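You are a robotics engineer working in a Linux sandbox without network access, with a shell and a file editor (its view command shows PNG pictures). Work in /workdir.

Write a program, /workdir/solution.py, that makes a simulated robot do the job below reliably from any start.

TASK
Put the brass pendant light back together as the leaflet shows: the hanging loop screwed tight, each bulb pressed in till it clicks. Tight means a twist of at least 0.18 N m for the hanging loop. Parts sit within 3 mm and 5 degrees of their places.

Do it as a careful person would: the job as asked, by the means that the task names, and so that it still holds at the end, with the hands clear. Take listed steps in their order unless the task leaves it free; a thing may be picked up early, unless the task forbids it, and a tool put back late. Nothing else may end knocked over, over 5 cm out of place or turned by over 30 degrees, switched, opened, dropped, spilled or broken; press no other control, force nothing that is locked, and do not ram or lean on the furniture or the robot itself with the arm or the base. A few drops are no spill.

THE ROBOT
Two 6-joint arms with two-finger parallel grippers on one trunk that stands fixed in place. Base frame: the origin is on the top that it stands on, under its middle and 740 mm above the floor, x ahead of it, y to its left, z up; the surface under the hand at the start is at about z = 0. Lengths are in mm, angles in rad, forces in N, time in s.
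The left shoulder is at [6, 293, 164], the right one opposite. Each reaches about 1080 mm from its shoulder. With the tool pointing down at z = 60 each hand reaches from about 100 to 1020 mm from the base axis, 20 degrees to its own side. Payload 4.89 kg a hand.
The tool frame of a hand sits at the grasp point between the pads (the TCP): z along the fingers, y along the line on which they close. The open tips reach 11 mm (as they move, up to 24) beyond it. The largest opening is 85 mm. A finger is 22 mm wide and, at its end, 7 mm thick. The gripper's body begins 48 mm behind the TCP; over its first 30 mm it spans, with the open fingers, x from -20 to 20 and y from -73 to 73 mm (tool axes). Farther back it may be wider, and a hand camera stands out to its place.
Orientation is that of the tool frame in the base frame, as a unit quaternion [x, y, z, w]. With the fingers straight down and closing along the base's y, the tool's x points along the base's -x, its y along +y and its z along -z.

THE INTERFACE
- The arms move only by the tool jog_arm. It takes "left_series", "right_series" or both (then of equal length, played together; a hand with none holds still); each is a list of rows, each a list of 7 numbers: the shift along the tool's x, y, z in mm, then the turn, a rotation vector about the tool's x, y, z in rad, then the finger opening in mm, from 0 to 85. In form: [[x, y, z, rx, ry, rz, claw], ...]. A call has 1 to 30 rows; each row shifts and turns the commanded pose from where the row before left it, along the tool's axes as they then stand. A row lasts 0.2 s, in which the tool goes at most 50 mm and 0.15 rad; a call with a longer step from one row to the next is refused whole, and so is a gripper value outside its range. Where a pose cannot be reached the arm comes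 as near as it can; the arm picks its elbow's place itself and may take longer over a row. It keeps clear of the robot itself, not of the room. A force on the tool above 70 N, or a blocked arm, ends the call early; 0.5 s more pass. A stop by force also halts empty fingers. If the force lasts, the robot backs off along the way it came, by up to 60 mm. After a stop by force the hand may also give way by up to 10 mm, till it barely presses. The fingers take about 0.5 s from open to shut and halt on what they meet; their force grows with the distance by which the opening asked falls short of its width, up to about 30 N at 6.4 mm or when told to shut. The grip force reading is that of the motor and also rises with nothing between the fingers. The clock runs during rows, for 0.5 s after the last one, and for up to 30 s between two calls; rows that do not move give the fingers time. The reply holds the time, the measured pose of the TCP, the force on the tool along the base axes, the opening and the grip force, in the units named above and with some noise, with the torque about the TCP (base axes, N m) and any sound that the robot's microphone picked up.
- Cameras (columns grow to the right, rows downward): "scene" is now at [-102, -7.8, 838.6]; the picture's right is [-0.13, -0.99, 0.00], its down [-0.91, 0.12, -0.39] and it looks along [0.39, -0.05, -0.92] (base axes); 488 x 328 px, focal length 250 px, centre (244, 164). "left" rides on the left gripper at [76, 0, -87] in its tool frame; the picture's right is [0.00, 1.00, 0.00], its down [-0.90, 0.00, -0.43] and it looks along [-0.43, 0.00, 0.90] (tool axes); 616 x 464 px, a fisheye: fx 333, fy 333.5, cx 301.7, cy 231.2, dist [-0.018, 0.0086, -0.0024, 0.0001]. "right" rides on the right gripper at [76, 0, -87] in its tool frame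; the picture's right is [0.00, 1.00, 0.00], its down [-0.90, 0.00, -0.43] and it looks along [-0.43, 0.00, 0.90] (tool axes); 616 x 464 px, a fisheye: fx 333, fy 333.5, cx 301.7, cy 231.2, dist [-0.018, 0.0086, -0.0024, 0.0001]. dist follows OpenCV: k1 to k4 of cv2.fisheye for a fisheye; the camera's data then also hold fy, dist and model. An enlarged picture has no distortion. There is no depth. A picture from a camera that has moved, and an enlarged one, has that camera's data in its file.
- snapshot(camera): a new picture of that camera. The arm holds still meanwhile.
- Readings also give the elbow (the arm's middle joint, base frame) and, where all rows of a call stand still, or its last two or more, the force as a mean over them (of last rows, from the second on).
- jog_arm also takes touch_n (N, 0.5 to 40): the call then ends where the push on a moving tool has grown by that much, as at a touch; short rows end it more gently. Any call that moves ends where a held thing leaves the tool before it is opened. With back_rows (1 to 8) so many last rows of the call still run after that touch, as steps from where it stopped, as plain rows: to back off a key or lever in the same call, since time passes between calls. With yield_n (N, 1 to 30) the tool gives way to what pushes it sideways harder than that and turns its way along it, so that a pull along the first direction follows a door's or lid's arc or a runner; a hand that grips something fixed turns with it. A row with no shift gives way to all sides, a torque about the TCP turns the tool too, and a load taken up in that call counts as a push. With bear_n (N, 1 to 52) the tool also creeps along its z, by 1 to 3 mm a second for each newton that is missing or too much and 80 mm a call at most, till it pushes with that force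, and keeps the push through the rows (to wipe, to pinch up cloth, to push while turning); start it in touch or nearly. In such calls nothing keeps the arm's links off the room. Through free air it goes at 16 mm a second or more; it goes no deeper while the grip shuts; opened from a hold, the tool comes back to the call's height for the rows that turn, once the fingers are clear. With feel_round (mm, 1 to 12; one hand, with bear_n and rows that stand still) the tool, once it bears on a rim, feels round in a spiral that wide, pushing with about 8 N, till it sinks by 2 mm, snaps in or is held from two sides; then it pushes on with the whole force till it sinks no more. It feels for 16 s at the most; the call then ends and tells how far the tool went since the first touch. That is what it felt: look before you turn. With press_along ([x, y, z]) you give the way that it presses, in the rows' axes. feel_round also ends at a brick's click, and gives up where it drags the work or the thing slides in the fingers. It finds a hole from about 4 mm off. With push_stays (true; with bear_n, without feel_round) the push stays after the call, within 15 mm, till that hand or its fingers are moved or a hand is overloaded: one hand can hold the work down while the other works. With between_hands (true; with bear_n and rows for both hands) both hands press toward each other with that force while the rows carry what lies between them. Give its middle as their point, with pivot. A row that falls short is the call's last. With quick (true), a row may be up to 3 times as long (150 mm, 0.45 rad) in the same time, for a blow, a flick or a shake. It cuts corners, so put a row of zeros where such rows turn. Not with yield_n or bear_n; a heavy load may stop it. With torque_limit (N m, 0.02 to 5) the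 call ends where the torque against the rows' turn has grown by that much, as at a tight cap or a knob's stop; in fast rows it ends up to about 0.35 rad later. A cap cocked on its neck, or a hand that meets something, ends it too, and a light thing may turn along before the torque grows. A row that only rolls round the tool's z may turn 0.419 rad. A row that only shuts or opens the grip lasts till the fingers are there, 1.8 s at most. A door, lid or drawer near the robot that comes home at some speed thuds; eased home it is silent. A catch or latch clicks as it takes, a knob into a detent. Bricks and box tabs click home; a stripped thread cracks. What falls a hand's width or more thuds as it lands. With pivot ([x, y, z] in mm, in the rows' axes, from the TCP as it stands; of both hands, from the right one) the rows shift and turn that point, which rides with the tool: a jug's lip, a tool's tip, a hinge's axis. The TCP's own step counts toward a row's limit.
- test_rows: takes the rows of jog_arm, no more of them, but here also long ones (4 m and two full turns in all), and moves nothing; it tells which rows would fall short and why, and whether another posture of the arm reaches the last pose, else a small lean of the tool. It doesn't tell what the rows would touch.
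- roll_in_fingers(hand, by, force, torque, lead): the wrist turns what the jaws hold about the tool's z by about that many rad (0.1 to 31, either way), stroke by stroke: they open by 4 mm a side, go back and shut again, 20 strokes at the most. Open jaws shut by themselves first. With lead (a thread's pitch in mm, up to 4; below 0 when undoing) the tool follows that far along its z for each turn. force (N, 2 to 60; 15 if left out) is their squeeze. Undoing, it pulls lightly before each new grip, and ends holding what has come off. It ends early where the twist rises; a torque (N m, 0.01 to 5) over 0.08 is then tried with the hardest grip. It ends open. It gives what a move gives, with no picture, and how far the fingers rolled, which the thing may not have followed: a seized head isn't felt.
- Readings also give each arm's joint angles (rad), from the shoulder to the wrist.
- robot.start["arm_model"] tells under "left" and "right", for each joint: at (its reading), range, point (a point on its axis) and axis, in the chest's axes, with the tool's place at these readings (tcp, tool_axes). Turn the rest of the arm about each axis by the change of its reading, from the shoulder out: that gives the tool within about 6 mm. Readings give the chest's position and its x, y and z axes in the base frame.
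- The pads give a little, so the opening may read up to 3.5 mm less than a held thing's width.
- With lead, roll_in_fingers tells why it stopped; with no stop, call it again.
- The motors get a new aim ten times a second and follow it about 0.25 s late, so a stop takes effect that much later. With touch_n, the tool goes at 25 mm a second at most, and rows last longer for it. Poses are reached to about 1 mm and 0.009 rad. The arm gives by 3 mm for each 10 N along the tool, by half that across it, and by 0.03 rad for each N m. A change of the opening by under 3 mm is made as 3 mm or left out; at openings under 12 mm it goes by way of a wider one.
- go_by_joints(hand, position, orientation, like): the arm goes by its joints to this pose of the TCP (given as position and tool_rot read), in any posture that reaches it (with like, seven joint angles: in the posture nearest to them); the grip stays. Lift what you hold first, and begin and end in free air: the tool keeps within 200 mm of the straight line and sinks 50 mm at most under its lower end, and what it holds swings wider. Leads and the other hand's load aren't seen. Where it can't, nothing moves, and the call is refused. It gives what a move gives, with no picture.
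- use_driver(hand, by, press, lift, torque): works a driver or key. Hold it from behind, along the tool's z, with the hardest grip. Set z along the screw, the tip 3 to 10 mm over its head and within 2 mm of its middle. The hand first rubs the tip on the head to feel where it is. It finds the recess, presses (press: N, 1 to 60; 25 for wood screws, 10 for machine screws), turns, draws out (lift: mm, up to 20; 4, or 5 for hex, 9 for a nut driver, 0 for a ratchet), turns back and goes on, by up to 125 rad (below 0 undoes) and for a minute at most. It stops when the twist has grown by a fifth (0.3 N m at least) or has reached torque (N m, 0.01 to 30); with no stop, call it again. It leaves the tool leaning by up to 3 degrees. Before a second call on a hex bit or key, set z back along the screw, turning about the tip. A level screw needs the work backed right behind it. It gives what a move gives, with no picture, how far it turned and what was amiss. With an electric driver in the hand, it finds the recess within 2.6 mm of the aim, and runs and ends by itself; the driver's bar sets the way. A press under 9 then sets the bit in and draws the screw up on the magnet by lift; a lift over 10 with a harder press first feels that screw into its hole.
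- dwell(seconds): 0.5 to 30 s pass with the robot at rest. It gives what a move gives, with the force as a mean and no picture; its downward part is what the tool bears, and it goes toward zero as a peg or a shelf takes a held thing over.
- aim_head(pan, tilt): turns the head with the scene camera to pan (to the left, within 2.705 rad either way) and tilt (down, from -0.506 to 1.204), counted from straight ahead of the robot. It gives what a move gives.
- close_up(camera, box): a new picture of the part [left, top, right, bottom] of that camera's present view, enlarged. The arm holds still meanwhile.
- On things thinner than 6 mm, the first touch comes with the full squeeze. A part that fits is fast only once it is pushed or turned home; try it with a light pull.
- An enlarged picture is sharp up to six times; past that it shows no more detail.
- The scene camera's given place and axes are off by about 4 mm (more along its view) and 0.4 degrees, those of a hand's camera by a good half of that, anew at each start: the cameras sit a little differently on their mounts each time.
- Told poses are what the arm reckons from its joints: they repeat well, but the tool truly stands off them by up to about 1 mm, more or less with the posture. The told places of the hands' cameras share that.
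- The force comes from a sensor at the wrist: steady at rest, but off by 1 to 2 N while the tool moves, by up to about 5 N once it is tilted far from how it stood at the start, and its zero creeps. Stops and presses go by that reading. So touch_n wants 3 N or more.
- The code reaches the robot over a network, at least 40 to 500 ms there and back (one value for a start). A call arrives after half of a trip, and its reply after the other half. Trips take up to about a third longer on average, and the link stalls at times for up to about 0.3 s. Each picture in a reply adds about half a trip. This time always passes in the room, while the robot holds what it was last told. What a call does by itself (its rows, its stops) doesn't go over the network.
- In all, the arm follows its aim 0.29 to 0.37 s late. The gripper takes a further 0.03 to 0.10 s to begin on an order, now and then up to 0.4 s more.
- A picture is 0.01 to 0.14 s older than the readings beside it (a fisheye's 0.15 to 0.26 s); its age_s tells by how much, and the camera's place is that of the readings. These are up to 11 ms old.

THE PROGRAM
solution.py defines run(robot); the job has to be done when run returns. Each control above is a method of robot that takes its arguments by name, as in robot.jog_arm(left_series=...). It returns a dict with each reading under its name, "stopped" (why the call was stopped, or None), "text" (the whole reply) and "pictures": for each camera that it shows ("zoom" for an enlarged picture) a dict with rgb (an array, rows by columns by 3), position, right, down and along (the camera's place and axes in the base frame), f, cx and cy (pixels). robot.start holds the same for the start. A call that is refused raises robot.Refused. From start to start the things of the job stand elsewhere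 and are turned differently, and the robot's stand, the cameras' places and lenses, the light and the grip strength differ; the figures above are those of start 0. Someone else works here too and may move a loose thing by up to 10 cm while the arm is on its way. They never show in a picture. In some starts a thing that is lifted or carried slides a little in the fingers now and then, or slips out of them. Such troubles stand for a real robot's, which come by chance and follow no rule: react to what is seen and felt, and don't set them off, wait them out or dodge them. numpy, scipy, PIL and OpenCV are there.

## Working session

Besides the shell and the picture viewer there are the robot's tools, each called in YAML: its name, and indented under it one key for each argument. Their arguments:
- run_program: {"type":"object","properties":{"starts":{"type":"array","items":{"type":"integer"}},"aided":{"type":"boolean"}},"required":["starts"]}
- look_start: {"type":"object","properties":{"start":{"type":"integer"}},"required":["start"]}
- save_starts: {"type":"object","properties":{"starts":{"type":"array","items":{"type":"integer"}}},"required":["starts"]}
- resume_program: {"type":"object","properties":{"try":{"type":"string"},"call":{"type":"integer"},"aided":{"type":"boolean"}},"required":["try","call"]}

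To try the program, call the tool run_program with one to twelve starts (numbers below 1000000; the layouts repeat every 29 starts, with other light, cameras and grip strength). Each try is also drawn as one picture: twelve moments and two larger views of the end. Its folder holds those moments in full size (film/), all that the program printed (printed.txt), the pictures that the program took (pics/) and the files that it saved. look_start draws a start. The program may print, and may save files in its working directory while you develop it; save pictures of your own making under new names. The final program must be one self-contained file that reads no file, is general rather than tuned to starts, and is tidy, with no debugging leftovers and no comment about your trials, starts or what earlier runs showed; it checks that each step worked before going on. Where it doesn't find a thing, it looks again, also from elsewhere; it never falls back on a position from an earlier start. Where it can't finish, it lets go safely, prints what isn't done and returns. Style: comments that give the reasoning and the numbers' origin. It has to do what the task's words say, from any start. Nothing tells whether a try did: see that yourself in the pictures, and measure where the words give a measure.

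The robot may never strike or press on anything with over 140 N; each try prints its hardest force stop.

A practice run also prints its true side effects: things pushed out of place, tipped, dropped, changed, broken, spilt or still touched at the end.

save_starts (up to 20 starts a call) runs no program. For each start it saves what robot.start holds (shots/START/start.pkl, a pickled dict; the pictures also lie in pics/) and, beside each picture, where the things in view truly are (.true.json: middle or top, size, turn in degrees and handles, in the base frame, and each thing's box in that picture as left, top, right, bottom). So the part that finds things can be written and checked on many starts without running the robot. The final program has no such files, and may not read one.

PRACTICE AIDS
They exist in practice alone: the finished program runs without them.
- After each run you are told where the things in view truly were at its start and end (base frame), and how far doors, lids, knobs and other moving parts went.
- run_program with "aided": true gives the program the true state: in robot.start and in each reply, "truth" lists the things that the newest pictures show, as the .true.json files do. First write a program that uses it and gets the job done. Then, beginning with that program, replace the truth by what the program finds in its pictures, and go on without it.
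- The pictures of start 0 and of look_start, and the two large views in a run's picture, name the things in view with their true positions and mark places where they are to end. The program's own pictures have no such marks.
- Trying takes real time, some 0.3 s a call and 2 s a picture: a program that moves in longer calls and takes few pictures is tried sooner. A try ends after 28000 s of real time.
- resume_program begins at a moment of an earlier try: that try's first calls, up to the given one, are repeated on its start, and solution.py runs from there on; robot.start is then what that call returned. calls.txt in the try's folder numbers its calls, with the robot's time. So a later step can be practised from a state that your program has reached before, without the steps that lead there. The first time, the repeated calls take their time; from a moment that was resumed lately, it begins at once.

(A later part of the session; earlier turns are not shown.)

```bash
cd /workdir; cat src/e_arm.py src/i_eyes.py; cat dev/spy.py; ls runs | tail -14
```

```text
class Arm:
    """One arm: turns poses into rows, and keeps track of the commanded pose that rows start from."""

    def __init__(self, robot, hand, readings):
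        self.robot, self.hand, self.readings = robot, hand, readings
        self.position, self.axes = self.measured
        self.opening = float(np.clip(self.read("width"), 0, 85))
        self.sounds = []

    def read(self, name):
        return np.array(self.readings[f"{self.hand}_{name}"], float)

    @property
    def measured(self):
        return self.read("position"), Rotation.from_quat(self.read("tool_rot")).as_matrix()

    @property
    def joints(self):
        return np.delete(self.read("joint angles"), 2)

    def line(self, position, axes=None, step=ROW_SHIFT, start=None):
        """Poses, one for each row, straight to this pose from `start` or the commanded pose."""
        first, first_axes = start or (self.position, self.axes)
        rotation = np.zeros(3) if axes is None else turn_between(first_axes, axes)
        count = int(np.ceil(max(norm(position - first) / step, norm(rotation) / ROW_TURN, 1e-6)))
        return [(first + (position - first) * share, first_axes @ turn(rotation * share))
                for share in np.arange(1, count + 1) / count]

    def through(self, places, axes=None, step=ROW_SHIFT):
        """Poses, one for each row, from place to place."""
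        poses = self.stay()
        for place in places:
            poses += self.line(place, axes, step, poses[-1])
        return poses[1:]

    def along(self, joints, goal):
        """Poses, one for each row, through rows of joint angles; the last two make way for the exact pose `goal`."""
        poses = self.stay() + list(zip(*arm_chain(self.hand, joints)[:2]))[:-2] + [goal] * 2
        return [pose for before, after in zip(poses, poses[1:]) for pose in self.line(*after, step=49.5, start=before)]

    def stay(self, rows=1):
        return [(self.position, self.axes)] * rows

    def rows(self, poses, openings):
        before = self.stay() + list(poses[:-1])
        return [[*map(float, axes.T @ (pose[0] - position)), *map(float, turn_between(axes, pose[1])), float(opening)]
                for (position, axes), pose, opening in zip(before, poses, openings)]

    def first_short(self, *stretches):
        """Asks the robot whether it would follow these lists of poses, thinned out to the 30 rows of one call.

        Returns the first pose that it would not reach, or None.
        """
        stretches = [poses for poses in stretches if len(poses)]
        poses = [poses[i] for poses in stretches
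                 for i in np.unique(np.linspace(len(poses) - 1, 0, 30 // len(stretches)).round().astype(int))]
        try:
            reply = self.robot.test_rows(**{f"{self.hand}_series": self.rows(poses, [self.opening] * len(poses))})
        except self.robot.Refused:
            return poses[0]
        row = re.search(r"fall short\D*(\d+)", reply["text"])
        return row and poses[int(row[1]) - 1]

    def call(self, control, **arguments):
        """Runs one of the robot's controls and notes its readings and sounds."""
        try:
            reply = getattr(self.robot, control)(**arguments)
        except self.robot.Refused as refusal:
            raise Trouble(f"the robot refused a move: {refusal}") from refusal
        self.readings.update(reply)
        self.sounds += re.findall(r"heard: (.*)", reply["text"])
        return reply

    def has_clicked(self):
        return any("snap" in sound or "click" in sound for sound in self.sounds)

    def play(self, poses, opening=None, **options):
        """Runs one row for each pose. Returns why the robot stopped early, or None.

        opening: one value for all rows or one for each. Raises Trouble if a pose was out of reach.
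        """
        openings = np.broadcast_to(self.opening if opening is None else opening, len(poses))
        for first in range(0, len(poses), 30):
            some = slice(first, first + 30)
            reply = self.call("jog_arm", **{f"{self.hand}_series": self.rows(poses[some], openings[some])}, **options)
            self.position, self.axes = poses[some][-1]
            self.opening = float(openings[some][-1])
            if reply["stopped"] or "bear_n" in options or "out of reach" in reply["text"]:
                self.position, self.axes = self.measured
            if reply["stopped"]:
                return reply["stopped"]
            if "out of reach" in reply["text"]:
                raise Trouble(f"the {self.hand} hand cannot reach a pose")
        return None

    def glide(self, poses, opening=None):
        """A move through free air, where any stop is trouble."""
        stopped = self.play(poses, opening)
        if stopped:
            raise Trouble(f"the {self.hand} hand was {stopped}")
        # Rounded readings let the reckoned command drift. The arm itself rests within 0.5 mm and
        # 0.009 rad of the command, so only a part of the difference is taken over.
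        position, axes = self.measured
        self.position = self.position + 0.5 * (position - self.position)
        self.axes = self.axes @ turn(0.15 * turn_between(self.axes, axes))

    def grip(self, opening):
        """Moves the fingers and gives them the time to get there."""
        self.play(self.stay(3), opening)
        return float(self.read("width"))

    def back_along(self, poses):
        """Goes back to the first of these poses, from whichever of them it has come to."""
        reached = int(np.argmin([norm(position - self.position) for position, _ in poses]))
        self.play(self.through([position for position, _ in poses[:reached + 1:3][::-1]], poses[0][1]))


# ----------------------------------------------------------------------------------------------
# The robot: moving through free air, and looking
# ----------------------------------------------------------------------------------------------

# (x, y to the hand's own side, yaw, lean) of the TCP, 410 mm up. With the first three each hand
# covers its half of the table; the others look again from elsewhere.
SURVEY = (((560, 270, 0, -0.35), (400, 90, 0, -0.35), (170, 170, 0, -0.25)),
          ((640, 480, 0, -0.1), (620, 60, 0, -0.1), (260, 0, -0.8, -0.3), (150, 620, 1.2, -0.3)))


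class Observer:
    """Moves the arms about and keeps the scene up to date from what their cameras see."""

    def __init__(self, robot):
        self.robot, self.readings = robot, dict(robot.start)
        self.arms = {hand: Arm(robot, hand, self.readings) for hand in SIDE}
        self.lenses = {hand: Picture(robot.start["pictures"][hand]) for hand in SIDE}
        self.mounts = {hand: (MOUNT, MOUNT_AXES) for hand in SIDE}
        self.scene = None
        self.pegs = {}  # (hand, peg) -> its foot point as that hand sees it

    def room(self, hand):
        other = self.arms[OTHER[hand]].joints
        return self.scene.room(hand, other) if self.scene else Obstacles(hand, other, [])

    def travel(self, hand, position, axes, opening=None, held=None, then=()):
        """Goes to a pose, high over the loose parts. Returns False, unmoved, if there is no way.

        held: the part in the fingers; then: further poses that must be within reach from there
        """
        arm, room = self.arms[hand], self.room(hand)
        opening = arm.opening if opening is None else opening
        narrow = min(opening, arm.opening)
        hand_with = (float(arm.read("width")), held.balls() + vec(0, 0, 0, SLIDE)) if held else (narrow,)
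        for path in find_paths(room, arm.joints, solve_joints(hand, position, axes)[0], *hand_with):
            poses = arm.along(pace(room, path, *hand_with), (position, axes))
            short = arm.first_short(poses, then)
            if short is None:
                # The fingers open only once the hand is there; the still rows let it settle for a picture.
                arm.glide(poses + poses[-1:], [narrow] * (len(poses) - 2) + [opening] * 3)
                return True
            if any(norm(short[0] - place) < 1 for place, _ in [poses[-1], *then]):
                break  # another path would not help
        return False

    def park(self, hand):
        """Puts a hand high up on its own side, out of the other's way."""
        if norm(self.arms[hand].position - PARKED[hand][0]) > 20 and not self.travel(hand, *PARKED[hand], 85):
            raise Trouble(f"the {hand} hand finds no way back")

    def placed(self, hand, picture, position):
        """A hand camera's picture, put at the camera's true place."""
        axes = picture.axes @ MOUNT_AXES.T
        return picture.placed(position + axes @ self.mounts[hand][0], axes @ self.mounts[hand][1])

    def snapshot(self, hand):
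        """The raw picture with where the hand and the whole robot were."""
        picture = Picture(self.robot.snapshot(camera=hand)["pictures"][hand])
        joints = {side: arm.joints for side, arm in self.arms.items()}
        openings = {side: float(np.clip(arm.read("width"), 0, 85)) for side, arm in self.arms.items()}
        return hand, picture, self.arms[hand].read("position"), robot_balls(joints, openings)

    def camera(self, hand):
        """A hand's camera where it is now."""
        position, axes = self.arms[hand].measured
        return self.lenses[hand].placed(position + axes @ self.mounts[hand][0], axes @ self.mounts[hand][1])

    def close_up(self, hand, parts):
        """An enlarged picture of some parts (or any points), with 10 mm to spare round them."""
        points = np.vstack([part.wires().reshape(-1, 3) if isinstance(part, Part) else part for part in parts])
        camera = self.camera(hand)
        box = camera.box(points, 10 * camera.focal[0] / norm(points[0] - camera.position))
        picture = Picture(self.robot.close_up(camera=hand, box=box)["pictures"]["zoom"])
        return self.placed(hand, picture, self.arms[hand].read("position"))

    def views(self, shots):
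        """The snapshots that show the table, sorted by colour."""
        views = []
        for hand, picture, position, robot in shots:
            with contextlib.suppress(Trouble):
                views.append(View(self.placed(hand, picture, position), robot))
        return views

    def calibrate(self, shots):
        """Each camera sits a little off its told place; its own pictures of the open pads tell by how much."""
        for hand in SIDE:
            found = []
            for picture in [self.lenses[hand]] + [shot[1] for shot in shots if shot[0] == hand]:
                with contextlib.suppress(Trouble):
                    found.append(find_mount(picture, 85))
            if found:
                # A busy background can mislead one picture, so only those that agree are averaged.
                places, axes = map(np.array, zip(*found))
                apart = norm(places[:, None] - places)
                agreed = apart[apart.sum(1).argmin()] < 1
                self.mounts[hand] = places[agreed].mean(0), Rotation.from_matrix(axes[agreed]).mean().as_matrix()

    def fly_over(self, places):
        shots = []
        for hand, side in SIDE.items():
            self.park(OTHER[hand])
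            for x, y, yaw, lean in places:
                if self.travel(hand, vec(x, side * y, 410), tool_axes(side * yaw, lean), 85):
                    shots.append(self.snapshot(hand))
        return shots

    def cover_known(self, view):
        """Masks all in a view that is neither bare table nor a loose part, but for the rack."""
        view.cover_floor(self.scene.table)
        if self.scene.leaflet:
            view.cover_balls(self.scene.leaflet.balls())
        for thing in [self.scene.lamp, *self.scene.fitted.values()]:
            view.cover(thing.wires())

    def find_scene(self, shots):
        """The table and what stands fixed on it, or None without the lamp."""
        views = self.views(shots)
        table, leaflet = find_table(views), find_leaflet(views)
        for view in views:
            view.cover_floor(table)
            if leaflet:
                view.cover_balls(leaflet.balls())
        lamp = find_lamp(views)
        return lamp and Scene(table, lamp, leaflet, None)

    def update(self, shots, whole=False, any_rest=True):
        """Brings the loose parts up to date; the rack too if the `whole` table is in the pictures."""
        scene, views = self.scene, self.views(shots)
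        for view in views:
            self.cover_known(view)
        if whole:
            scene.rack = find_rack(views) or scene.rack
        for view in views if scene.rack else ():
            view.cover(scene.rack.wires())
        scene.loose = find_parts(views, scene.loose, {kind: len(scene.open_pegs(kind)) for kind in LEAFLET_ORDER}, any_rest)

    def survey(self):
        """Looks over the whole table, and again from elsewhere as long as something is missing."""
        # At first the parts are taken to rest in their usual way, unless some are not found so.
        shots, passes = [], (True,) if self.scene else (False, True)
        for places in SURVEY:
            shots += self.fly_over(places)
            if self.scene is None:
                self.calibrate(shots)
                self.scene = self.find_scene(shots)
            for any_rest in passes if self.scene else ():
                self.update(shots, whole=True, any_rest=any_rest)
                if not any(map(self.scene.missing, LEAFLET_ORDER)):
                    return
        if self.scene is None:
            raise Trouble("the lamp was not found")

    def measure_pegs(self):
        """Each hand measures the rod and the sockets from straight above, where errors of height do not tell."""
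        lamp = self.scene.lamp
        for hand in ("right", "left"):
            self.park(OTHER[hand])
            for peg in (0, 1, 2, None):
                foot, body = lamp.peg(peg), HUB if peg is None else SOCKET
                for axes in (tool_axes(yaw, -0.2) for yaw in (0, -0.8, 0.8, -1.6, 1.6)):
                    position = foot + 310 * UP - axes @ self.mounts[hand][0]
                    if self.travel(hand, position, axes, 85):
                        found, share = fit_peg(self.close_up(hand, [foot + 60 * UP + 30 * CIRCLE]), body, foot)
                        if share > CLEAR_SHARE:
                            self.pegs[hand, peg] = found
                            break
        if len({peg for _, peg in self.pegs}) < 2:
            raise Trouble("the lamp's rod and sockets were not seen clearly")
        values = least_squares(lambda v: np.ravel([Lamp(v, v[2]).peg(peg) - found for (_, peg), found in self.pegs.items()]),
                               [*lamp.centre[:2], lamp.yaw], loss="soft_l1").x
        self.scene.lamp = Lamp(values, values[2])
        # The two hands differ by a millimetre or so; a measurement that strays farther is a false one.
        self.pegs = {key: found for key, found in self.pegs.items() if norm(found - self.scene.lamp.peg(key[1])) < 2.5}

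    def peg(self, hand, peg):
        return self.pegs.get((hand, peg), self.scene.lamp.peg(peg))

    def hiding(self, hand, part):
        """A function for the distance from points to whatever may hide a part from this hand's camera."""
        room, arm = self.scene.changed(gone=[part]).room(hand), self.arms[hand]
        (position, axes), opening = arm.measured, arm.opening
        return lambda points: np.minimum(room.to_things(points), to_fingers((points - position) @ axes, opening))

    def is_gone(self, hand, part):
        """Whether a loose part's place is well in sight of this hand's camera, and the part is not there."""
        frame, hiding = axes_about(part.axis), self.hiding(hand, part)
        eye = (self.camera(hand).position - part.origin) @ frame
        whole, seen = (len(outline_of(part.kind.bodies, screens)(eye)[0]) for screens in ([], [Screen(hiding, part.origin, frame)]))
        return seen > 0.35 * whole and fit_resting(self.close_up(hand, [part]), part, hiding, 4)[1] < FAINT_SHARE

    def find_on_peg(self, hand, part, least_share, bodies=None):
        """How a part that should be on a peg truly stands there, or None if it is not seen.

        The hand looks from where it is, if that is close by, and else from above.
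        """
        self.park(OTHER[hand])
        close_by = [None] if norm(self.arms[hand].position - part.middle) < 150 else []
        for pose in close_by + self.scene.viewpoints(hand, part, part.yaw)[:2]:
            if pose is None or self.travel(hand, *pose, 85):
                picture = self.close_up(hand, [part, part.middle[None] + 15 * UP])
                found, share = fit_seated(picture, part, bodies or part.kind.bodies, self.hiding(hand, part))
                if share > least_share:
                    return found
        return None

    def measure(self, hand, picture, part, guesses, reach):
        """Corrects a loose part's pose to the best of some guesses, from an enlarged picture. Returns whether it was seen."""
        found, share = max((fit_resting(picture, guess, self.hiding(hand, part), reach) for guess in guesses), key=lambda pair: pair[1])
        if share > CLEAR_SHARE:
            part.origin, part.axis = found.origin, found.axis
        return share > CLEAR_SHARE

    def inspect(self, hand, part, yaw=0.0):
        """Looks down on a part, to see that it is still there and to measure it and its neighbours."""
        self.park(OTHER[hand])
        looks = 0
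        for pose in self.scene.viewpoints(hand, part, yaw):
            if looks == 3 or not self.travel(hand, *pose, 85):
                continue
            looks += 1
            shots, known = [self.snapshot(hand)], self.scene.loose
            self.update(shots)
            # One view can miss a part far off. Unless it was found elsewhere, it counts till its own turn.
            for other in known:
                if other is not part and other not in self.scene.loose and self.scene.missing(other.kind):
                    self.scene.loose.append(other)
            if part not in self.scene.loose:
                raise Trouble(f"the {part.kind.name} has been moved")
            near = [other for other in self.scene.loose if other is not part and other.distance(part.middle[None])[0] < 65]
            if not part.standing:
                self.match_anew(shots, part, near)
            picture = self.close_up(hand, [part, *near])
            # Edges tell the ends apart well: the wrong way round, the share is at least 0.13 less.
            if self.measure(hand, picture, part, part.look_alikes(), 7):
                for other in near:
                    self.measure(hand, picture, other, [other], 5)
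                return
        if looks:
            self.scene.forget(part)
        raise Trouble(f"the {part.kind.name} was not seen clearly")

    def match_anew(self, shots, part, near):
        """Matches a lying part in a close picture, which tells its direction better than the survey."""
        for view in self.views(shots):
            self.cover_known(view)
            for other in near:
                view.cover(other.wires())
            score, found = match_part([view], part.kind, part.middle, part.rise, part.yaw + np.arange(16) * np.pi / 8, 8)
            if score > 0.42:
                part.origin, part.axis = found.origin, found.axis



# ---- development only ----
import time as _time, pickle as _pickle, traceback as _tb
np.set_printoptions(precision=1, suppress=True, linewidth=200)
_LOG=open('log.txt','w'); _S=dict(n=0,t=0,truth=[],job=None,states={},pics=[])
def _log(*a): print(f"{_S['n']:4d} {_S['t']:6.1f}",*a,file=_LOG,flush=True)
def _short(k): return k.name.split()[-1]
class _Spy:
    def __init__(s,robot): s.r=robot; s.start=robot.start; s.Refused=robot.Refused
    def __getattr__(s,name):
        def call(**k):
            _S['n']+=1
            try: r=getattr(s.r,name)(**k)
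            except s.r.Refused as e: _log('REFUSED',name,e); raise
            _S['t']=r.get('time_s',_S['t'])
            if r.get('truth') and name in('snapshot','close_up'): _S['truth']=r['truth']
            extra=[l[:170] for l in r['text'].split('\n') if not re.match(r'(left|right)[_ ](?!hand)|time_s|chest|head |stopped in',l)]
            h=k.get('hand') or ('left' if 'left_series' in k else 'right')
            if name=='test_rows':
                if 'fall short' in r['text']: _log('   test_rows',r['text'][:300].replace('\n',' '))
            elif name in('jog_arm','roll_in_fingers') and (r['stopped'] or extra or len(k)>1):
                _log('     ',name[:4],h[0],{a:b for a,b in k.items() if 'series' not in a and a not in('press_along','hand')},'at',np.array(r[h+'_position']),'F',np.array(r[h+'_contact_force']),'w',r[h+'_width'],'|',(r['stopped'] or '')[:90].replace('the force on the tool changed by as much as was asked','TOUCH'),extra)
            return r
        return call
def _true(part):
    c=[t for t in _S['truth'] if t['name']==part.kind.name]
    if not c: return ''
    t=min(c,key=lambda t:norm(vec(*t['centre'])-part.middle)); return f"true-est {vec(*t['centre'])-part.middle} tilt {t.get('tilt')} yaw {t.get('yaw')}"
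def _overlay(name,picture,bodies,origin,axes):
    im=np.clip(picture.rgb[:,:,::-1],0,255).astype(np.uint8).copy()
    P,_=outline_of(bodies,spacing=2.5)((picture.position-origin)@axes)
    for u,v in np.clip(picture.project(origin+P@axes.T),-999,9999): cv2.circle(im,(int(u*16),int(v*16)),18,(0,0,255),-1,cv2.LINE_AA,4)
    cv2.putText(im,f"{_S['n']} {name}",(4,26),0,.9,(0,255,255),2); cv2.imwrite(f"o{_S['n']:04d}_{name.split()[0]}.jpg",im,[1,80])
def _wrapf(name,after):
    f=globals()[name]
    def g(*a,**k):
        r=f(*a,**k); after(r,*a,**k); return r
    globals()[name]=g
def _a(r,pic,body,foot): _log('   peg',r[0],'moved',r[0]-foot,f'{r[1]:.2f}'); _overlay(f'peg {r[1]:.2f}',pic,[body],r[0],np.eye(3))
_wrapf('fit_peg',_a)
def _a(r,pic,part,hid,reach):
    _log('   rest',_short(part.kind),r[0].middle,'moved',r[0].middle-part.middle,f'yaw {np.degrees(r[0].yaw):.0f} ({np.degrees(r[0].yaw-part.yaw):.0f}) share {r[1]:.2f} reach {reach}',_true(r[0]))
    if reach!=5: _overlay(f'rest {r[1]:.2f}',pic,part.kind.bodies,r[0].origin,axes_about(r[0].axis))
_wrapf('fit_resting',_a)
def _a(r,pic,held,across,w,downs):
    j=_S['job']; pose=j.arms[j.grasp.hand].measured; _log('   held',_short(held.kind),'moved',r[0].origin-held.origin,f'lean {np.degrees(lean_of(r[0])):.1f} ({np.degrees(lean_of(r[0])-lean_of(held)):.1f}) share {r[1]:.2f}',_true(carried(r[0],*pose)))
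    _pickle.dump(dict(jpg=cv2.imencode('.png',pic.rgb.astype(np.uint8))[1],cam=(pic.position,pic.axes,pic.focal,pic.centre),held=(held.kind.name,held.origin,held.axis),w=w,downs=downs,across=across,pose=pose,truth=[t for t in _S['truth'] if t['name']==held.kind.name]),open(f"h{_S['n']:04d}.pkl",'wb'))
    l=unit(np.cross(across,r[0].axis)); _overlay(f'held {r[1]:.2f}',pic,held.kind.bodies,r[0].origin,np.stack([l,np.cross(r[0].axis,l),r[0].axis],1))
_wrapf('fit_held',_a)
def _a(r,pic,part,bodies,hid): _log('   seat',_short(part.kind),r[0].top-part.top,f'share {r[1]:.2f}',_true(part)); _overlay(f'seat {r[1]:.2f}',pic,part.kind.bodies,r[0].origin,axes_about(r[0].axis))
_wrapf('fit_seated',_a)
def _dump(j):
    sc=j.scene; P=lambda p:(p.kind.name,p.origin.tolist(),p.axis.tolist(),p.ready)
    d=dict(table=sc.table.tolist(),lamp=(sc.lamp.centre.tolist(),float(sc.lamp.yaw)),leaflet=sc.leaflet and (sc.leaflet.edge.tolist(),float(np.arctan2(sc.leaflet.axes[1,0],sc.leaflet.axes[0,0]))),
        rack=sc.rack and (sc.rack.centre.tolist(),float(np.arctan2(sc.rack.axes[1,0],sc.rack.axes[0,0]))),loose=[P(p) for p in sc.loose],fitted=[(k[1],P(p)) for k,p in sc.fitted.items()],
        pegs=[(k,v.tolist()) for k,v in j.pegs.items()],mounts={h:(m[0].tolist(),m[1].tolist()) for h,m in j.mounts.items()},openings={h:a.opening for h,a in j.arms.items()},
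        lenses={h:(l.focal.tolist(),l.centre.tolist(),list(l.dist)) for h,l in j.lenses.items()})
    _S['states'][_S['n']]=d; _pickle.dump(_S['states'],open('states.pkl','wb'))
def _load(j,d):
    K={k.name:k for k in LEAFLET_ORDER}
    def P(t): p=Part(K[t[0]],t[1],t[2]); p.ready=t[3]; return p
    sc=j.scene=Scene(np.array(d['table']),Lamp(*d['lamp']),d['leaflet'] and Leaflet(np.array(d['leaflet'][0]),d['leaflet'][1]),d['rack'] and Box(np.array(d['rack'][0]),d['rack'][1],RACK_HALF,RACK_TOP))
    sc.loose=[P(t) for t in d['loose']]; sc.fitted={(K[t[0]],g):P(t) for g,t in d['fitted']}
    j.pegs={tuple(k):np.array(v) for k,v in d['pegs']}; j.mounts={h:tuple(map(np.array,m)) for h,m in d['mounts'].items()}
    for h,a in j.arms.items(): a.opening=d['openings'][h]
def _wrapm(cls,name,before=None,after=None):
    f=getattr(cls,name)
    def g(s,*a,**k):
        t=_time.process_time()
        if before: before(s,*a,**k)
        try: r=f(s,*a,**k)
        except Trouble as e:
            if not getattr(e,'told',0): _log('TROUBLE in',name,':',e); e.told=1
            raise
        if after: after(s,r,_time.process_time()-t,*a,**k)
        return r
    setattr(cls,name,g)
_wrapm(Job,'step',lambda s,k:(_log('STEP',_short(k)),_dump(s)))
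_wrapm(Job,'recover',lambda s,k:_log('RECOVER'))
_wrapm(Job,'press_home',lambda s,k,p:_log('PRESS_HOME'))
_wrapm(Job,'put_down',lambda s:_log('  put_down'),lambda s,r,t:_log('  laid',s.scene.loose[-1].middle,f'rise {s.scene.loose[-1].rise:.2f}'))
_wrapm(Job,'lower',None,lambda s,r,t,seat,free:_log(f'  lowered to {s.foot()-seat}'))
_wrapm(Job,'line_up',None,lambda s,r,t:_log(f'  lined up peg {r.peg} yaw {np.degrees(r.yaw):.0f} gap {r.gap:.1f} miss',(carried(s.held,*s.arms[s.grasp.hand].measured).origin-s.peg(s.grasp.hand,r.peg))[:2]))
_wrapm(Job,'reach',None,lambda s,r,t,g:_log(f"  gripped w {s.arms[g.hand].read('width')} ({g.width:.1f}) gap {g.gap:.1f}"))
_wrapm(Scene,'next_move',None,lambda s,r,t,k:_log(f"  plan PUSH {_short(r[0].part.kind)} at {r[0].part.middle} {r[0].hand} from {r[0].position} by {r[0].stroke} z {r[0].axes[:,2]} bite {r[0].bite:.1f} gap {r[0].way_in.gap:.1f} ({t:.0f}s)") if isinstance(r[0],Push) else _log(f"  plan {_short(r[0].part.kind)} at {r[0].part.middle} {r[0].hand} {'fit' if r[1] else 'SHIFT'} lean {np.degrees(lean_of(r[0].held)):.0f} tilt {np.degrees(np.arccos(min(1,-r[0].axes[2,2]))):.0f} w {r[0].width:.0f} gap {r[0].gap:.1f} merit {r[0].merit:.1f} ({t:.0f}s)"))
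_wrapm(Observer,'survey',lambda s:_log('SURVEY'),lambda s,r,t:_log('  lamp',s.scene.lamp.centre,round(s.scene.lamp.yaw,3),'missing',[_short(k) for k in LEAFLET_ORDER if s.scene.missing(k)],'rack',s.scene.rack and s.scene.rack.centre,'leaflet',s.scene.leaflet and s.scene.leaflet.edge,f'({t:.0f}s)',[f'{_short(p.kind)}{p.middle[:2].round()}' for p in s.scene.loose]))
def _a(s,*a,**k): _S['before']=list(s.scene.loose)
def _b(s,r,t,*a,**k):
    if _S['before'] and set(_S['before'])!=set(s.scene.loose): _log('  CHANGE gone',[f'{_short(p.kind)}{p.middle.round()}' for p in _S['before'] if p not in s.scene.loose],'new',[f'{_short(p.kind)}{p.middle.round()} r{p.rise:.1f} {_true(p)}' for p in s.scene.loose if p not in _S['before']])
_wrapm(Observer,'update',_a,_b)
_wrapm(Observer,'travel',None,lambda s,r,t,h,p,*a,**k:r or _log('   no travel',h,p))
_init=Job.__init__
def _newinit(s,robot):
    d=globals().get('STATE')
    if d: robot.start=dict(robot.start,pictures={h:dict(rgb=np.zeros((464,616,3)),position=[0,0,0],right=[1,0,0],down=[0,1,0],along=[0,0,1],f=l[0][0],fy=l[0][1],cx=l[1][0],cy=l[1][1],dist=l[2]) for h,l in d['lenses'].items()})
    _init(s,robot); _S['job']=s
    if d:
        _load(s,d); _S['n']=STATE_CALL
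        def first(): s.survey=lambda *a:Job.survey(s,*a)
        s.survey=first; s.measure_pegs=lambda:None
Job.__init__=_newinit
_run=run
def run(robot):
    try: globals().get('experiment',_run)(_Spy(robot))
    except Exception: _log(_tb.format_exc()); raise
    _log('FINAL',[(t['name'].split()[-1],t['centre'],t.get('tilt')) for t in _S['truth'] if t['name'] in [k.name for k in LEAFLET_ORDER]]); _log('END',f'cpu {_time.process_time():.0f}')

_wrapm(Job,'holds_fast',None,lambda s,r,t,free:_log('  holds_fast',r,s.arm.read('contact_force')-free))
029_start59
030_start59
031_start58
031_start61
031_start63
031_start64
031_start66
031_start67
031_start69
031_start70
031_start71
031_start75
031_start76
031_start77
```

```bash
cd /workdir; grep -h "roll_in" runs/031_*/log.txt | cut -c1-330 | head -40; grep -B8 -A3 leant runs/031_start58/log.txt | cut -c1-260 | head -40
```

```text
 106  203.9    rest loop [ 315.1 -378.4    9.2] moved [-0.2 -0.2  0. ] yaw 171 (-0) share 0.46 reach 4 true-est [-0.1  0.4 -0.2] tilt 107 yaw -99.0
 107  206.2   gripped w 25.9 (25.9) gap 6.9
 108  208.2       jog_ r {'touch_n': 12.0} at [ 330.1 -380.9   57.5] F [ 0.2  0.1 -0.7] w 25.9 |  []
 112  216.3    held loop moved [-3.3  0.  -0.6] lean -106.8 (0.0) share 0.47 true-est [ 0.1 -0.1  1.3] tilt 3 yaw -15.0
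 115  221.4    held loop moved [ 0.1  0.  -0.7] lean -110.6 (-3.8) share 0.52 true-est [0.4 0.5 0.9] tilt 3 yaw -15.0
 117  225.2   lined up peg None yaw 75 gap 6.5 miss [-0.4 -0.1]
 118  228.4       jog_ r {'touch_n': 12.0} at [254.4 -62.9 162.2] F [5.5 0.3 1.2] w 25.9 | stopped in row 12 (right hand): TOUCH; the []
 118  228.4   lowered to [-0.8 -0.5 -0.9]
 119  230.0       jog_ r {} at [255.9 -63.5 162.3] F [ 3.6 -0.1  3. ] w 25.9 |  ['the right wrist leant on something, up to 6 N']
 120  231.5       jog_ r {} at [255.9 -63.6 162.3] F [ 5.  -0.1  0.6] w 25.9 |  ['the right wrist leant on something, up to 6 N']
 121  233.0       jog_ r {} at [255.9 -63.6 162.3] F [ 4.5 -1.2 -4. ] w 25.9 |  ['the right wrist leant on something, up to 5 N']
 121  233.0   holds_fast True [-0.7 -1.4 -3.6]
 124  238.2 STEP loop
 130  255.2       jog_ l {'touch_n': 5.0} at [250.6 -78.1 185.2] F [ 0.   0.3 -0.2] w 50.4 |  []
```

```bash
cd /workdir; grep -h "roll" runs/031_*/log.txt | cut -c1-420 | head -30; ls runs/031_start58 | head -30; ls runs/031_start58/film; sed -n 1,400p runs/031_start58/calls.txt | sed -n 105,130p | cut -c1-200
```

```text
 132  319.7       roll l {'by': 16, 'force': 25, 'torque': 0.32, 'lead': 1.5} at [250.2 -79.1 180.7] F [-0.3 -0.2  0. ] w 38.8 |  ['fingers rolled: 16.005', 'strokes: 7']
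 133  371.8       roll l {'by': 16, 'force': 25, 'torque': 0.32, 'lead': 1.5} at [250.4 -79.1 177.9] F [ 0.5 -0.1 -0.4] w 39.2 | the twist at the wrist rose to the torque asked for ['fingers rolled: 11.414', 'strokes: 6', 'stopped: the twist at the wrist rose to the torque asked for']
 154  378.6       roll l {'by': 16, 'force': 25, 'torque': 0.32, 'lead': 1.5} at [300.1  70.  181.5] F [0.1 0.2 0. ] w 38.7 |  ['fingers rolled: 16.005', 'strokes: 7']
 155  437.8       roll l {'by': 16, 'force': 25, 'torque': 0.32, 'lead': 1.5} at [300.1  69.8 178.4] F [ 0.   0.5 -0.4] w 39.3 | the twist at the wrist rose to the torque asked for ['fingers rolled: 12.322', 'strokes: 7', 'stopped: the twist at the wrist rose to the torque asked for']
 121  336.7       roll r {'by': 16, 'force': 25, 'torque': 0.32, 'lead': 1.5} at [250.2 -79.8 182.5] F [-0.4 -0.3 -0.6] w 38.6 |  ['fingers rolled: 16.005', 'strokes: 7']
 122  400.5       roll r {'by': 16, 'force': 25, 'torque': 0.32, 'lead': 1.5} at [250.6 -80.1 179. ] F [-0.2 -0.4 -0.2] w 39.4 | the twist at the wrist rose to the torque asked for ['fingers rolled: 12.793', 'strokes: 7', 'stopped: the twist at the wrist rose to the torque asked for']
 128  357.5       roll l {'by': 16, 'force': 25, 'torque': 0.32, 'lead': 1.5} at [ 301.2 -130.7  181.9] F [ 0.3 -0.2  0.2] w 38.5 |  ['fingers rolled: 16.005', 'strokes: 7']
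 129  416.7       roll l {'by': 16, 'force': 25, 'torque': 0.32, 'lead': 1.5} at [ 301.1 -130.6  179.9] F [ 0.5 -0.3  0.6] w 38.9 | the twist at the wrist rose to the torque asked for ['fingers rolled: 12.06', 'strokes: 7', 'stopped: the twist at the wrist rose to the torque asked for']
 122  291.2       roll l {'by': 16, 'force': 25, 'torque': 0.32, 'lead': 1.5} at [300.   70.2 182. ] F [ 0.5 -0.6  0.2] w 38.9 |  ['fingers rolled: 16.005', 'strokes: 7']
 123  357.4       roll l {'by': 16, 'force': 25, 'torque': 0.32, 'lead': 1.5} at [299.9  70.5 178.5] F [ 0.1 -0.4 -0.2] w 39.3 |  ['fingers rolled: 14.102', 'strokes: 7']
 124  370.2       roll l {'by': 16, 'force': 25, 'torque': 0.32, 'lead': 1.5} at [300.1  70.7 178.4] F [ 0.1 -0.8  0. ] w 39.3 | the twist at the wrist rose to the torque asked for ['fingers rolled: 0.122', 'strokes: 2', 'stopped: the twist at the wrist rose to the torque asked for']
 138  350.3       roll l {'by': 16, 'force': 25, 'torque': 0.32, 'lead': 1.5} at [299.3 -30.4 181.8] F [-0.2  0.1  0.1] w 38.9 |  ['fingers rolled: 16.005', 'strokes: 7']
 139  410.7       roll l {'by': 16, 'force': 25, 'torque': 0.32, 'lead': 1.5} at [300.7 -30.4 178.8] F [0.3 0.2 0.5] w 38.9 | the twist at the wrist rose to the torque asked for ['fingers rolled: 12.235', 'strokes: 7', 'stopped: the twist at the wrist rose to the torque asked for']
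 146  360.2       roll l {'by': 16, 'force': 25, 'torque': 0.32, 'lead': 1.5} at [ 299.7 -130.3  182.3] F [0.4 0.8 0.1] w 38.4 |  ['fingers rolled: 16.005', 'strokes: 7']
 147  412.5       roll l {'by': 16, 'force': 25, 'torque': 0.32, 'lead': 1.5} at [ 300.3 -130.3  180.8] F [ 0.   1.1 -0.4] w 39.1 | the twist at the wrist rose to the torque asked for ['fingers rolled: 11.449', 'strokes: 6', 'stopped: the twist at the wrist rose to the torque asked for']
 141  331.1       roll r {'by': 16, 'force': 25, 'torque': 0.32, 'lead': 1.5} at [299.8  70.  182. ] F [ 0.1 -0.7  0.6] w 38.4 |  ['fingers rolled: 16.005', 'strokes: 7']
 142  390.6       roll r {'by': 16, 'force': 25, 'torque': 0.32, 'lead': 1.5} at [300.   70.4 178.3] F [ 0.1 -0.2  0.4] w 38.8 | the twist at the wrist rose to the torque asked for ['fingers rolled: 12.06', 'strokes: 7', 'stopped: the twist at the wrist rose to the torque asked for']
 171  494.8       roll l {'by': 16, 'force': 25, 'torque': 0.32, 'lead': 1.5} at [200.   19.6 182.2] F [ 0.  -1.7  1.1] w 38.9 |  ['fingers rolled: 16.005', 'strokes: 7']
 172  555.7       roll l {'by': 16, 'force': 25, 'torque': 0.32, 'lead': 1.5} at [199.8  19.8 179.8] F [-0.1 -1.4  1. ] w 39.3 | the twist at the wrist rose to the torque asked for ['fingers rolled: 12.898', 'strokes: 7', 'stopped: the twist at the wrist rose to the torque asked for']
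 154  385.7       roll r {'by': 16, 'force': 25, 'torque': 0.32, 'lead': 1.5} at [ 300.6 -129.7  182.2] F [-0.3 -0.6  0.1] w 38.9 |  ['fingers rolled: 16.005', 'strokes: 7']
 155  446.3       roll r {'by': 16, 'force': 25, 'torque': 0.32, 'lead': 1.5} at [ 300.6 -129.6  178.7] F [-0.7 -0.8 -0.2] w 38.9 | the twist at the wrist rose to the torque asked for ['fingers rolled: 12.252', 'strokes: 7', 'stopped: the twist at the wrist rose to the torque asked for']
 145  399.4       roll r {'by': 16, 'force': 25, 'torque': 0.32, 'lead': 1.5} at [ 300.2 -130.6  182.2] F [-0.3  0.1  0.5] w 38.9 |  ['fingers rolled: 16.005', 'strokes: 7']
 146  460.4       roll r {'by': 16, 'force': 25, 'torque': 0.32, 'lead': 1.5} at [ 300.  -129.9  179.2] F [-0.7 -0.2  0.6] w 39.2 | the twist at the wrist rose to the torque asked for ['fingers rolled: 11.956', 'strokes: 7', 'stopped: the twist at the wrist rose to the torque asked for']
 169  399.6       roll l {'by': 16, 'force': 25, 'torque': 0.32, 'lead': 1.5} at [ 299.6 -130.9  182.4] F [ 0.3 -0.4 -0.4] w 38.6 |  ['fingers rolled: 16.005', 'strokes: 7']
 170  459.7       roll l {'by': 16, 'force': 25, 'torque': 0.32, 'lead': 1.5} at [ 299.1 -130.9  180.4] F [ 0.4 -0.3 -0.8] w 39.4 | the twist at the wrist rose to the torque asked for ['fingers rolled: 12.531', 'strokes: 7', 'stopped: the twist at the wrist rose to the torque asked for']
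calls.txt
film
film.png
h0064.pkl
h0090.pkl
h0112.pkl
h0115.pkl
h0150.pkl
h0153.pkl
h0173.pkl
h0195.pkl
h0216.pkl
h0238.pkl
h0258.pkl
h0280.pkl
h0308.pkl
h0330.pkl
h0351.pkl
h0370.pkl
h0391.pkl
h0412.pkl
log.txt
o0025_peg.jpg
o0028_peg.jpg
o0031_peg.jpg
o0034_peg.jpg
o0039_peg.jpg
o0042_peg.jpg
o0045_peg.jpg
o0048_peg.jpg
00_0s.png
01_43s.png
02_67s.png
03_108s.png
04_143s.png
05_178s.png
06_228s.png
07_395s.png
08_499s.png
09_655s.png
10_809s.png
11_998s.png
105 203.9 s jog_arm
106 204.1 s close_up
107 206.2 s jog_arm
108 208.2 s jog_arm
109 209.7 s jog_arm
110 210.2 s test_rows
111 216.3 s jog_arm
112 216.3 s close_up
113 219.9 s test_rows
114 221.4 s jog_arm
115 221.5 s close_up
116 224.0 s jog_arm
117 225.2 s jog_arm
118 228.4 s jog_arm
119 230.0 s jog_arm
120 231.5 s jog_arm
121 233.0 s jog_arm
122 233.9 s jog_arm
123 235.5 s jog_arm
124 238.2 s jog_arm
125 238.9 s test_rows
126 245.6 s jog_arm
127 247.0 s jog_arm
128 247.1 s test_rows
129 251.9 s jog_arm
130 255.2 s jog_arm
```

```bash
cd /workdir; cat src/d_kin.py
```

```text
# ----------------------------------------------------------------------------------------------
# The arms. Link lengths and joint ranges are those of robot.start["arm_model"]; its third joint
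# is fixed and left out. Link thicknesses and the gripper's shape were measured in pictures.
# ----------------------------------------------------------------------------------------------

SIDE = {"left": 1, "right": -1}
OTHER = {"left": "right", "right": "left"}
SHOULDER = {hand: vec(60, 420 * side, 164) for hand, side in SIDE.items()}
UPPER_ARM, FOREARM, WRIST_OFFSET, WRIST_LINK, HAND_LENGTH = 425.0, 392.0, 134.0, 100.0, 242.0
# The ranges less a little. The elbow and the middle wrist joint also stay off their stretched
# positions, where a small step of the tool needs a large one of the joints.
JOINT_LOW = vec(-2.92, -1.60, 0.30, -1.10, 0.30, -3.00)
JOINT_HIGH = vec(2.92, 1.90, 2.82, 4.70, 2.84, 3.00)


def arm_chain(hand, joints):
    """For rows of joint angles: the TCP, the tool's axes and the links as (end, end, radius)."""
    side, q = SIDE[hand], np.atleast_2d(joints).T[..., None]
    ahead = np.cos(q[0]) * vec(1, 0, 0) - side * np.sin(q[0]) * vec(0, 1, 0)
    across = -side * np.cross(UP, ahead)

    def ray(angle):
        return np.sin(angle) * ahead + np.cos(angle) * UP

    shoulder = SHOULDER[hand] + 0 * ahead
    elbow = shoulder + UPPER_ARM * ray(q[1])
    first = elbow + FOREARM * ray(q[1] + q[2]) + 7 * across
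    second = first + (WRIST_OFFSET - 7) * across
    pitch = q[1] + q[2] - q[3] + np.pi / 2
    link = ray(pitch)
    third = second + WRIST_LINK * link
    z = ray(pitch + np.pi / 2) * np.sin(q[4]) + across * np.cos(q[4])
    x = -link * np.cos(q[5]) + side * np.cross(z, link) * np.sin(q[5])
    links = [(shoulder - 130 * UP, shoulder + 10 * UP, 64), (shoulder + 38 * across, shoulder + 152 * across, 61),
             (shoulder + 138 * across, elbow + 138 * across, 52), (elbow + 10 * across, elbow + 150 * across, 60),
             (elbow + 7 * across, first, 42), (first - 20 * across, second, 41),
             (second - 15 * link, third, 41), (third - 15 * z, third + 110 * z, 40)]
    return third + HAND_LENGTH * z, np.stack([x, np.cross(z, x), z], -1), links


def tool_pose(hand, joints):
    position, axes, _ = arm_chain(hand, joints)
    return position[0], axes[0]


def solve_joints(hand, positions, axes):
    """Joint angles for rows of tool poses, elbow up as at the start; NaN where there are none."""
    side, positions = SIDE[hand], np.atleast_2d(positions)
    axes = np.broadcast_to(axes, (len(positions), 3, 3))
    x, z = axes[..., 0], axes[..., 2]
    wrist = positions - HAND_LENGTH * z - SHOULDER[hand]
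    with np.errstate(invalid="ignore"):
        bearing = np.arctan2(wrist[:, 1], wrist[:, 0]) + side * np.arcsin(WRIST_OFFSET / norm(wrist[:, :2]))
        ahead = np.stack([np.cos(bearing), np.sin(bearing), 0 * bearing], 1)
        across = -side * np.cross(UP, ahead)
        bend = np.arccos(np.clip((z * across).sum(1), -1, 1))
        pitch = np.arctan2(-z[:, 2], (z * ahead).sum(1))
        link = np.sin(pitch)[:, None] * ahead + np.cos(pitch)[:, None] * UP
        wrist = wrist - WRIST_LINK * link
        out, up = (wrist * ahead).sum(1), wrist[:, 2]
        elbow = np.arccos((out ** 2 + up ** 2 - UPPER_ARM ** 2 - FOREARM ** 2) / (2 * UPPER_ARM * FOREARM))
        lift = np.arctan2(out, up) - np.arctan2(FOREARM * np.sin(elbow), UPPER_ARM + FOREARM * np.cos(elbow))
        roll = np.arctan2(side * (np.cross(link, x) * z).sum(1), -(link * x).sum(1))
        joints = np.stack([-side * bearing, lift, elbow, lift + elbow - pitch + np.pi / 2, bend, roll], 1)
        middle = (JOINT_LOW + JOINT_HIGH) / 2
        joints = (joints - middle + np.pi) % (2 * np.pi) - np.pi + middle
        joints[~((joints >= JOINT_LOW) & (joints <= JOINT_HIGH)).all(1)] = np.nan
    return joints


def fingertip(opening):
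    """How far the tips reach past the TCP: they swing on 57 mm links, 11 mm when open, 24 when shut."""
    return np.sqrt(57.15 ** 2 - (opening / 2 - 5.1) ** 2) - 32.8


def hand_balls(opening):
    """The gripper with its camera as balls (x, y, z, radius) in the tool's axes."""
    half, tip = opening / 2, fingertip(opening)
    finger = [(x, half + 3.4, tip - z, 3.5) for x in (-7.7, -2.6, 2.6, 7.7) for z in np.linspace(3.5, 38, 7)]
    finger += [(x, half + 9.6, tip - z, 3.8) for x in (-4, 4) for z in np.linspace(10, 40, 6)]
    joint, knuckle = vec(half + 7, tip - 44), vec(half + 25, tip - 50)
    for start, end, reach in ((joint, knuckle, 7), (joint, vec(12, -77), 12),
                              (knuckle, vec(55 + 0.13 * opening, -62 - 0.27 * opening), 10)):
        finger += [(x, *point, 8) for x in (-reach, 0, reach) for point in np.linspace(start, end, 4)]
    body = [(0, y, -63, 15) for y in (-14, 0, 14)] + [(0, y, -85, 20) for y in (-44, -22, 0, 22, 44)]
    body += [(*(27 * heading(a))[:2], -113, 13) for a in np.arange(8) * np.pi / 4]
    body += [(-42, 0, -95, 19), (-42, 0, -110, 19), (52, 0, -116, 9), (82, 0, -99, 24)]
    return np.vstack([finger, np.array(finger) * vec(1, -1, 1, 1), body])


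# ----------------------------------------------------------------------------------------------
# What the arms must keep clear of
# ----------------------------------------------------------------------------------------------

ROBOT_MARGIN = 22.0  # kept from the other arm; the robot itself refuses poses at about 15 mm
SELF_MARGIN = 30.0   # kept from the own base and upper arm; the robot refuses poses at 10 to 35 mm
LINK_MARGIN = 10.0   # the links are known less well than the hand, so they keep this much more
FOREARM_END = 66.0   # the corners of its housing reach so far from the first wrist joint
MAST = [(vec(0, 0, 100), vec(-180, 0, 850), 24), (vec(-150, 0, 850), vec(-110, 0, 850), 70)] \
    + [(vec(-115, y, 95), vec(60, y, 95), 14) for y in (-19, 0, 19)]
ROBOT_FEET = [Placed([Solid((0, 0), (0, radius), (top, radius), (top, 0))], place * (1, 1, 0))
              for place, radius, top in ((0 * UP, 53, 90), (SHOULDER["left"], 77, 35), (SHOULDER["right"], 77, 35))]
ROOM_REACH = 780.0   # shelves and other benches begin some 850 mm to either side of the lamp


def robot_balls(joints, openings):
    """The whole robot as balls (x, y, z, radius), from each hand's joint angles and opening."""
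    capsules, balls = MAST + [(0 * UP, 80 * UP, 53)], []
    for hand in SIDE:
        position, axes, links = arm_chain(hand, joints[hand])
        capsules = capsules + [(start[0], end[0], radius) for start, end, radius in links]
        balls += [[*(position[0] + axes[0] @ ball[:3]), ball[3]] for ball in hand_balls(openings[hand])[:-1]]
        balls += [[*(SHOULDER[hand] * (1, 1, 0) + 60 * out + 17 * UP), 20] for out in CIRCLE]
    balls += [[*point, radius] for start, end, radius in capsules
              for point in np.linspace(start, end, int(2 * norm(end - start) / radius) + 2)]
    return np.array(balls)


class Obstacles:
    """The room as one arm meets it, with the other arm at rest. Each of the `things` tells its distance from points."""

    def __init__(self, hand, other_joints, things, middle=0.0):
        self.hand, self.things, self.middle = hand, list(things) + ROBOT_FEET, middle
        position, axes, links = arm_chain(OTHER[hand], other_joints)
        self.other_arm = [(start[0], end[0], radius) for start, end, radius in links]
        self.other_arm += [(position[0] + axes[0] @ vec(*start), position[0] + axes[0] @ vec(*end), radius)
                           for start, end, radius in (((0, -50, -5), (0, 50, -5), 30), ((0, -55, -60), (0, 55, -60), 35),
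                                                      ((-40, 0, -100), (82, 0, -100), 26))]

    def to_things(self, points):
        """Distance from points to the things on the table and to the camera mast."""
        nearest = to_capsules(points, MAST)
        low = points[:, 2] < LEAFLET_TOP + Solid.MARGIN
        near = points[low]
        found = np.min([thing.distance(near) for thing in self.things], 0)
        nearest[low] = np.minimum(nearest[low], np.where(found < Solid.MARGIN - 1, found, np.inf))
        return nearest

    def arm_balls(self, joints, opening, load):
        """For rows of joint angles: the middles of balls that fill the arm, their radii, and the links.

        Also tells how many of the balls, from the first on, make up the hand, and the hand with the wrist.
        """
        position, axes, links = arm_chain(self.hand, joints)
        balls = hand_balls(opening) if load is None else np.vstack([hand_balls(opening), load])
        points, radii = [position[:, None] + np.einsum("nij,mj->nmi", axes, balls[:, :3])], [balls[:, 3]]
        for start, end, radius in links[:0:-1] + [(links[4][1], links[4][1], FOREARM_END)]:
            shares = np.linspace(0, 1, int(norm(end[0] - start[0]) / 36) + 2)[:, None]
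            points.append(start[:, None] + shares * (end - start)[:, None])
            radii.append(np.full(len(shares), float(radius)))
        return np.concatenate(points, 1), np.concatenate(radii), links, len(balls), sum(map(len, radii[:4]))

    def lowest(self, joints, opening, load=None):
        """For rows of joint angles: the height of the lowest point of the hand, its load and the wrist."""
        points, radii, _, _, in_wrist = self.arm_balls(joints, opening, load)
        return (points[..., 2] - radii)[:, :in_wrist].min(1)

    def clearance(self, joints, opening, load=None):
        """For rows of joint angles: the smallest gap to anything, less the margins; -99 without a pose.

        load: balls in the tool's axes for a part in the fingers. The table counts only when it
        would be touched, because the fingertips have to come within a millimetre or two of it.
        """
        joints = np.atleast_2d(joints)
        result = np.full(len(joints), -99.0)
        valid = ~np.isnan(joints).any(1)
        if not valid.any():
            return result
        points, radii, links, in_hand, in_wrist = self.arm_balls(joints[valid], opening, load)
        padded = radii + LINK_MARGIN * (np.arange(len(radii)) >= in_hand)
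        gap = (self.to_things(points.reshape(-1, 3)).reshape(points.shape[:2]) - padded).min(1)
        # Every fourth of the small balls is enough against the robot, with its wide margins.
        few = np.flatnonzero((radii > 9) | (np.arange(len(radii)) % 4 == 0))
        wrist, hand = few[few < in_wrist], few[few < in_hand]
        robot = np.min([(to_capsules(points[:, few], self.other_arm) - radii[few]).min(1) - ROBOT_MARGIN,
                        (to_capsules(points[:, hand], links[3:5]) - radii[hand]).min(1) - ROBOT_MARGIN,
                        ROOM_REACH - (abs(points[..., 1] - self.middle) + radii).max(1)], 0)
        own = (to_capsules(points[:, wrist], links[:3]) - radii[wrist]).min(1) - SELF_MARGIN
        # Where these wide margins are kept, they shall not pass for too narrow a gap. But the
        # robot's own limits are known only roughly, so poses close to them stay second choice.
        gap = np.min([gap] + [np.where(spare < 0, spare, 2 + spare / 2 + spare ** 2 / 60) for spare in (robot, own)], 0)
        floor = (points[..., 2] - padded - 5 * (radii > 12)).min(1)
        result[valid] = np.where(floor < 0.3, np.minimum(gap, floor - 1), gap)
        return result


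# ----------------------------------------------------------------------------------------------
# Paths
# ----------------------------------------------------------------------------------------------

ROW_SHIFT, ROW_TURN = 48.0, 0.145  # just under the limits of a row
TRAVEL_HEIGHT = 115.0              # above the tallest loose part, wherever someone may have put it
TRAVEL_GAP = 15.0


def rows_needed(hand, start, end):
    """How many rows a straight move in joint angles takes."""
    position, axes, _ = arm_chain(hand, np.linspace(start, end, 9))
    shifts = norm(np.diff(position, axis=0))
    turns = np.arccos(np.clip((np.einsum("nij,nij->n", axes[1:], axes[:-1]) - 1) / 2, -1, 1))
    return max(1, int(np.ceil(8.3 * max(shifts.max() / ROW_SHIFT, turns.max() / ROW_TURN))))


def shifted(hand, joints, shifts):
    """Joint angles for the same tool axes at each of the shifts from the pose of `joints`."""
    position, axes = tool_pose(hand, joints)
    found = solve_joints(hand, position + np.atleast_2d(shifts), axes)
    with np.errstate(invalid="ignore"):
        found[abs(found - joints).max(1) > 1.5] = np.nan  # a joint would have to go the other way round
    return found


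def find_paths(obstacles, start, goal, opening, load=None):
    """Yields the corner points, in joint angles, of free paths high over the loose parts.

    The first goes straight if it can. The next rise at both ends, higher and higher;
    the last go by way of one more point, drawn at random.
    """
    hand, gaps = obstacles.hand, obstacles.clearance([start, goal], opening, load)
    if gaps[1] < 0:
        return
    ends, heights = arm_chain(hand, [start, goal])[0], obstacles.lowest([start, goal], opening, load)

    def free(first, second):
        joints = np.linspace(first, second, 3 * rows_needed(hand, first, second) + 1)
        for some in (joints[2::5], joints):
            if len(some):
                # Close to an end the path need only be as free and as high as that end itself.
                away = norm(arm_chain(hand, some)[0][:, None] - ends)
                gap = np.maximum(gaps + away / 6, np.minimum(gaps + away / 2, 0)).min(1) - 1.5
                height = (heights + away / 3).min(1) - 1.5
                if (obstacles.lowest(some, opening, load) < np.minimum(height, TRAVEL_HEIGHT)).any() \
                        or (obstacles.clearance(some, opening, load) < np.minimum(gap, TRAVEL_GAP)).any():
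                    return False
        return True

    def raised(joints, level):
        """The steps straight up to this level, as far as they are free."""
        rise = level - tool_pose(hand, joints)[0][2]
        steps = [joints]
        if rise > 5:
            for step in shifted(hand, joints, np.outer(np.linspace(0, rise, int(rise / 47) + 2)[1:], UP)):
                if np.isnan(step).any() or not free(steps[-1], step):
                    break
                steps.append(step)
        return steps

    if free(start, goal):
        yield [start, goal]
    options, yielded = [], -np.inf
    for level in np.arange(ends[:, 2].min() + 45, max(ends[:, 2].max() + 60, 480), 45):
        options.append((raised(start, level), raised(goal, level)[::-1]))
        if level > yielded + 150 and free(options[-1][0][-1], options[-1][1][0]):
            yielded = level
            yield options[-1][0] + options[-1][1]
    random = np.random.default_rng(0)
    for spread in (0.3, 0.3, 0.6, 0.6, 0.6, 1.0, 1.0, 1.0):
        up, down = options[random.integers(len(options))]
        between = up[-1] + random.uniform(0, 1, (60, 6)) * (down[0] - up[-1]) + random.normal(0, spread, (60, 6))
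        between = np.clip(between, JOINT_LOW, JOINT_HIGH)
        between = between[obstacles.clearance(between, opening, load) > TRAVEL_GAP]
        for point in sorted(between, key=lambda q: rows_needed(hand, up[-1], q) + rows_needed(hand, q, down[0])):
            if free(up[-1], point) and free(point, down[0]):
                yield up + [point] + down
                break


def pace(obstacles, corners, opening, load=None):
    """Joint angles for each row of a path.

    The arm lags some 0.3 s and so cuts corners: it waits a row at each, and goes at half speed near things.
    """
    rows = []
    for first, second in zip(corners, corners[1:]):
        halves = np.linspace(first, second, 2 * rows_needed(obstacles.hand, first, second) + 1)[1:]
        keep = obstacles.clearance(halves, opening, load) < 2 * TRAVEL_GAP
        keep[1::2] = True
        rows += [*halves[keep], second]
    return np.array(rows)
```

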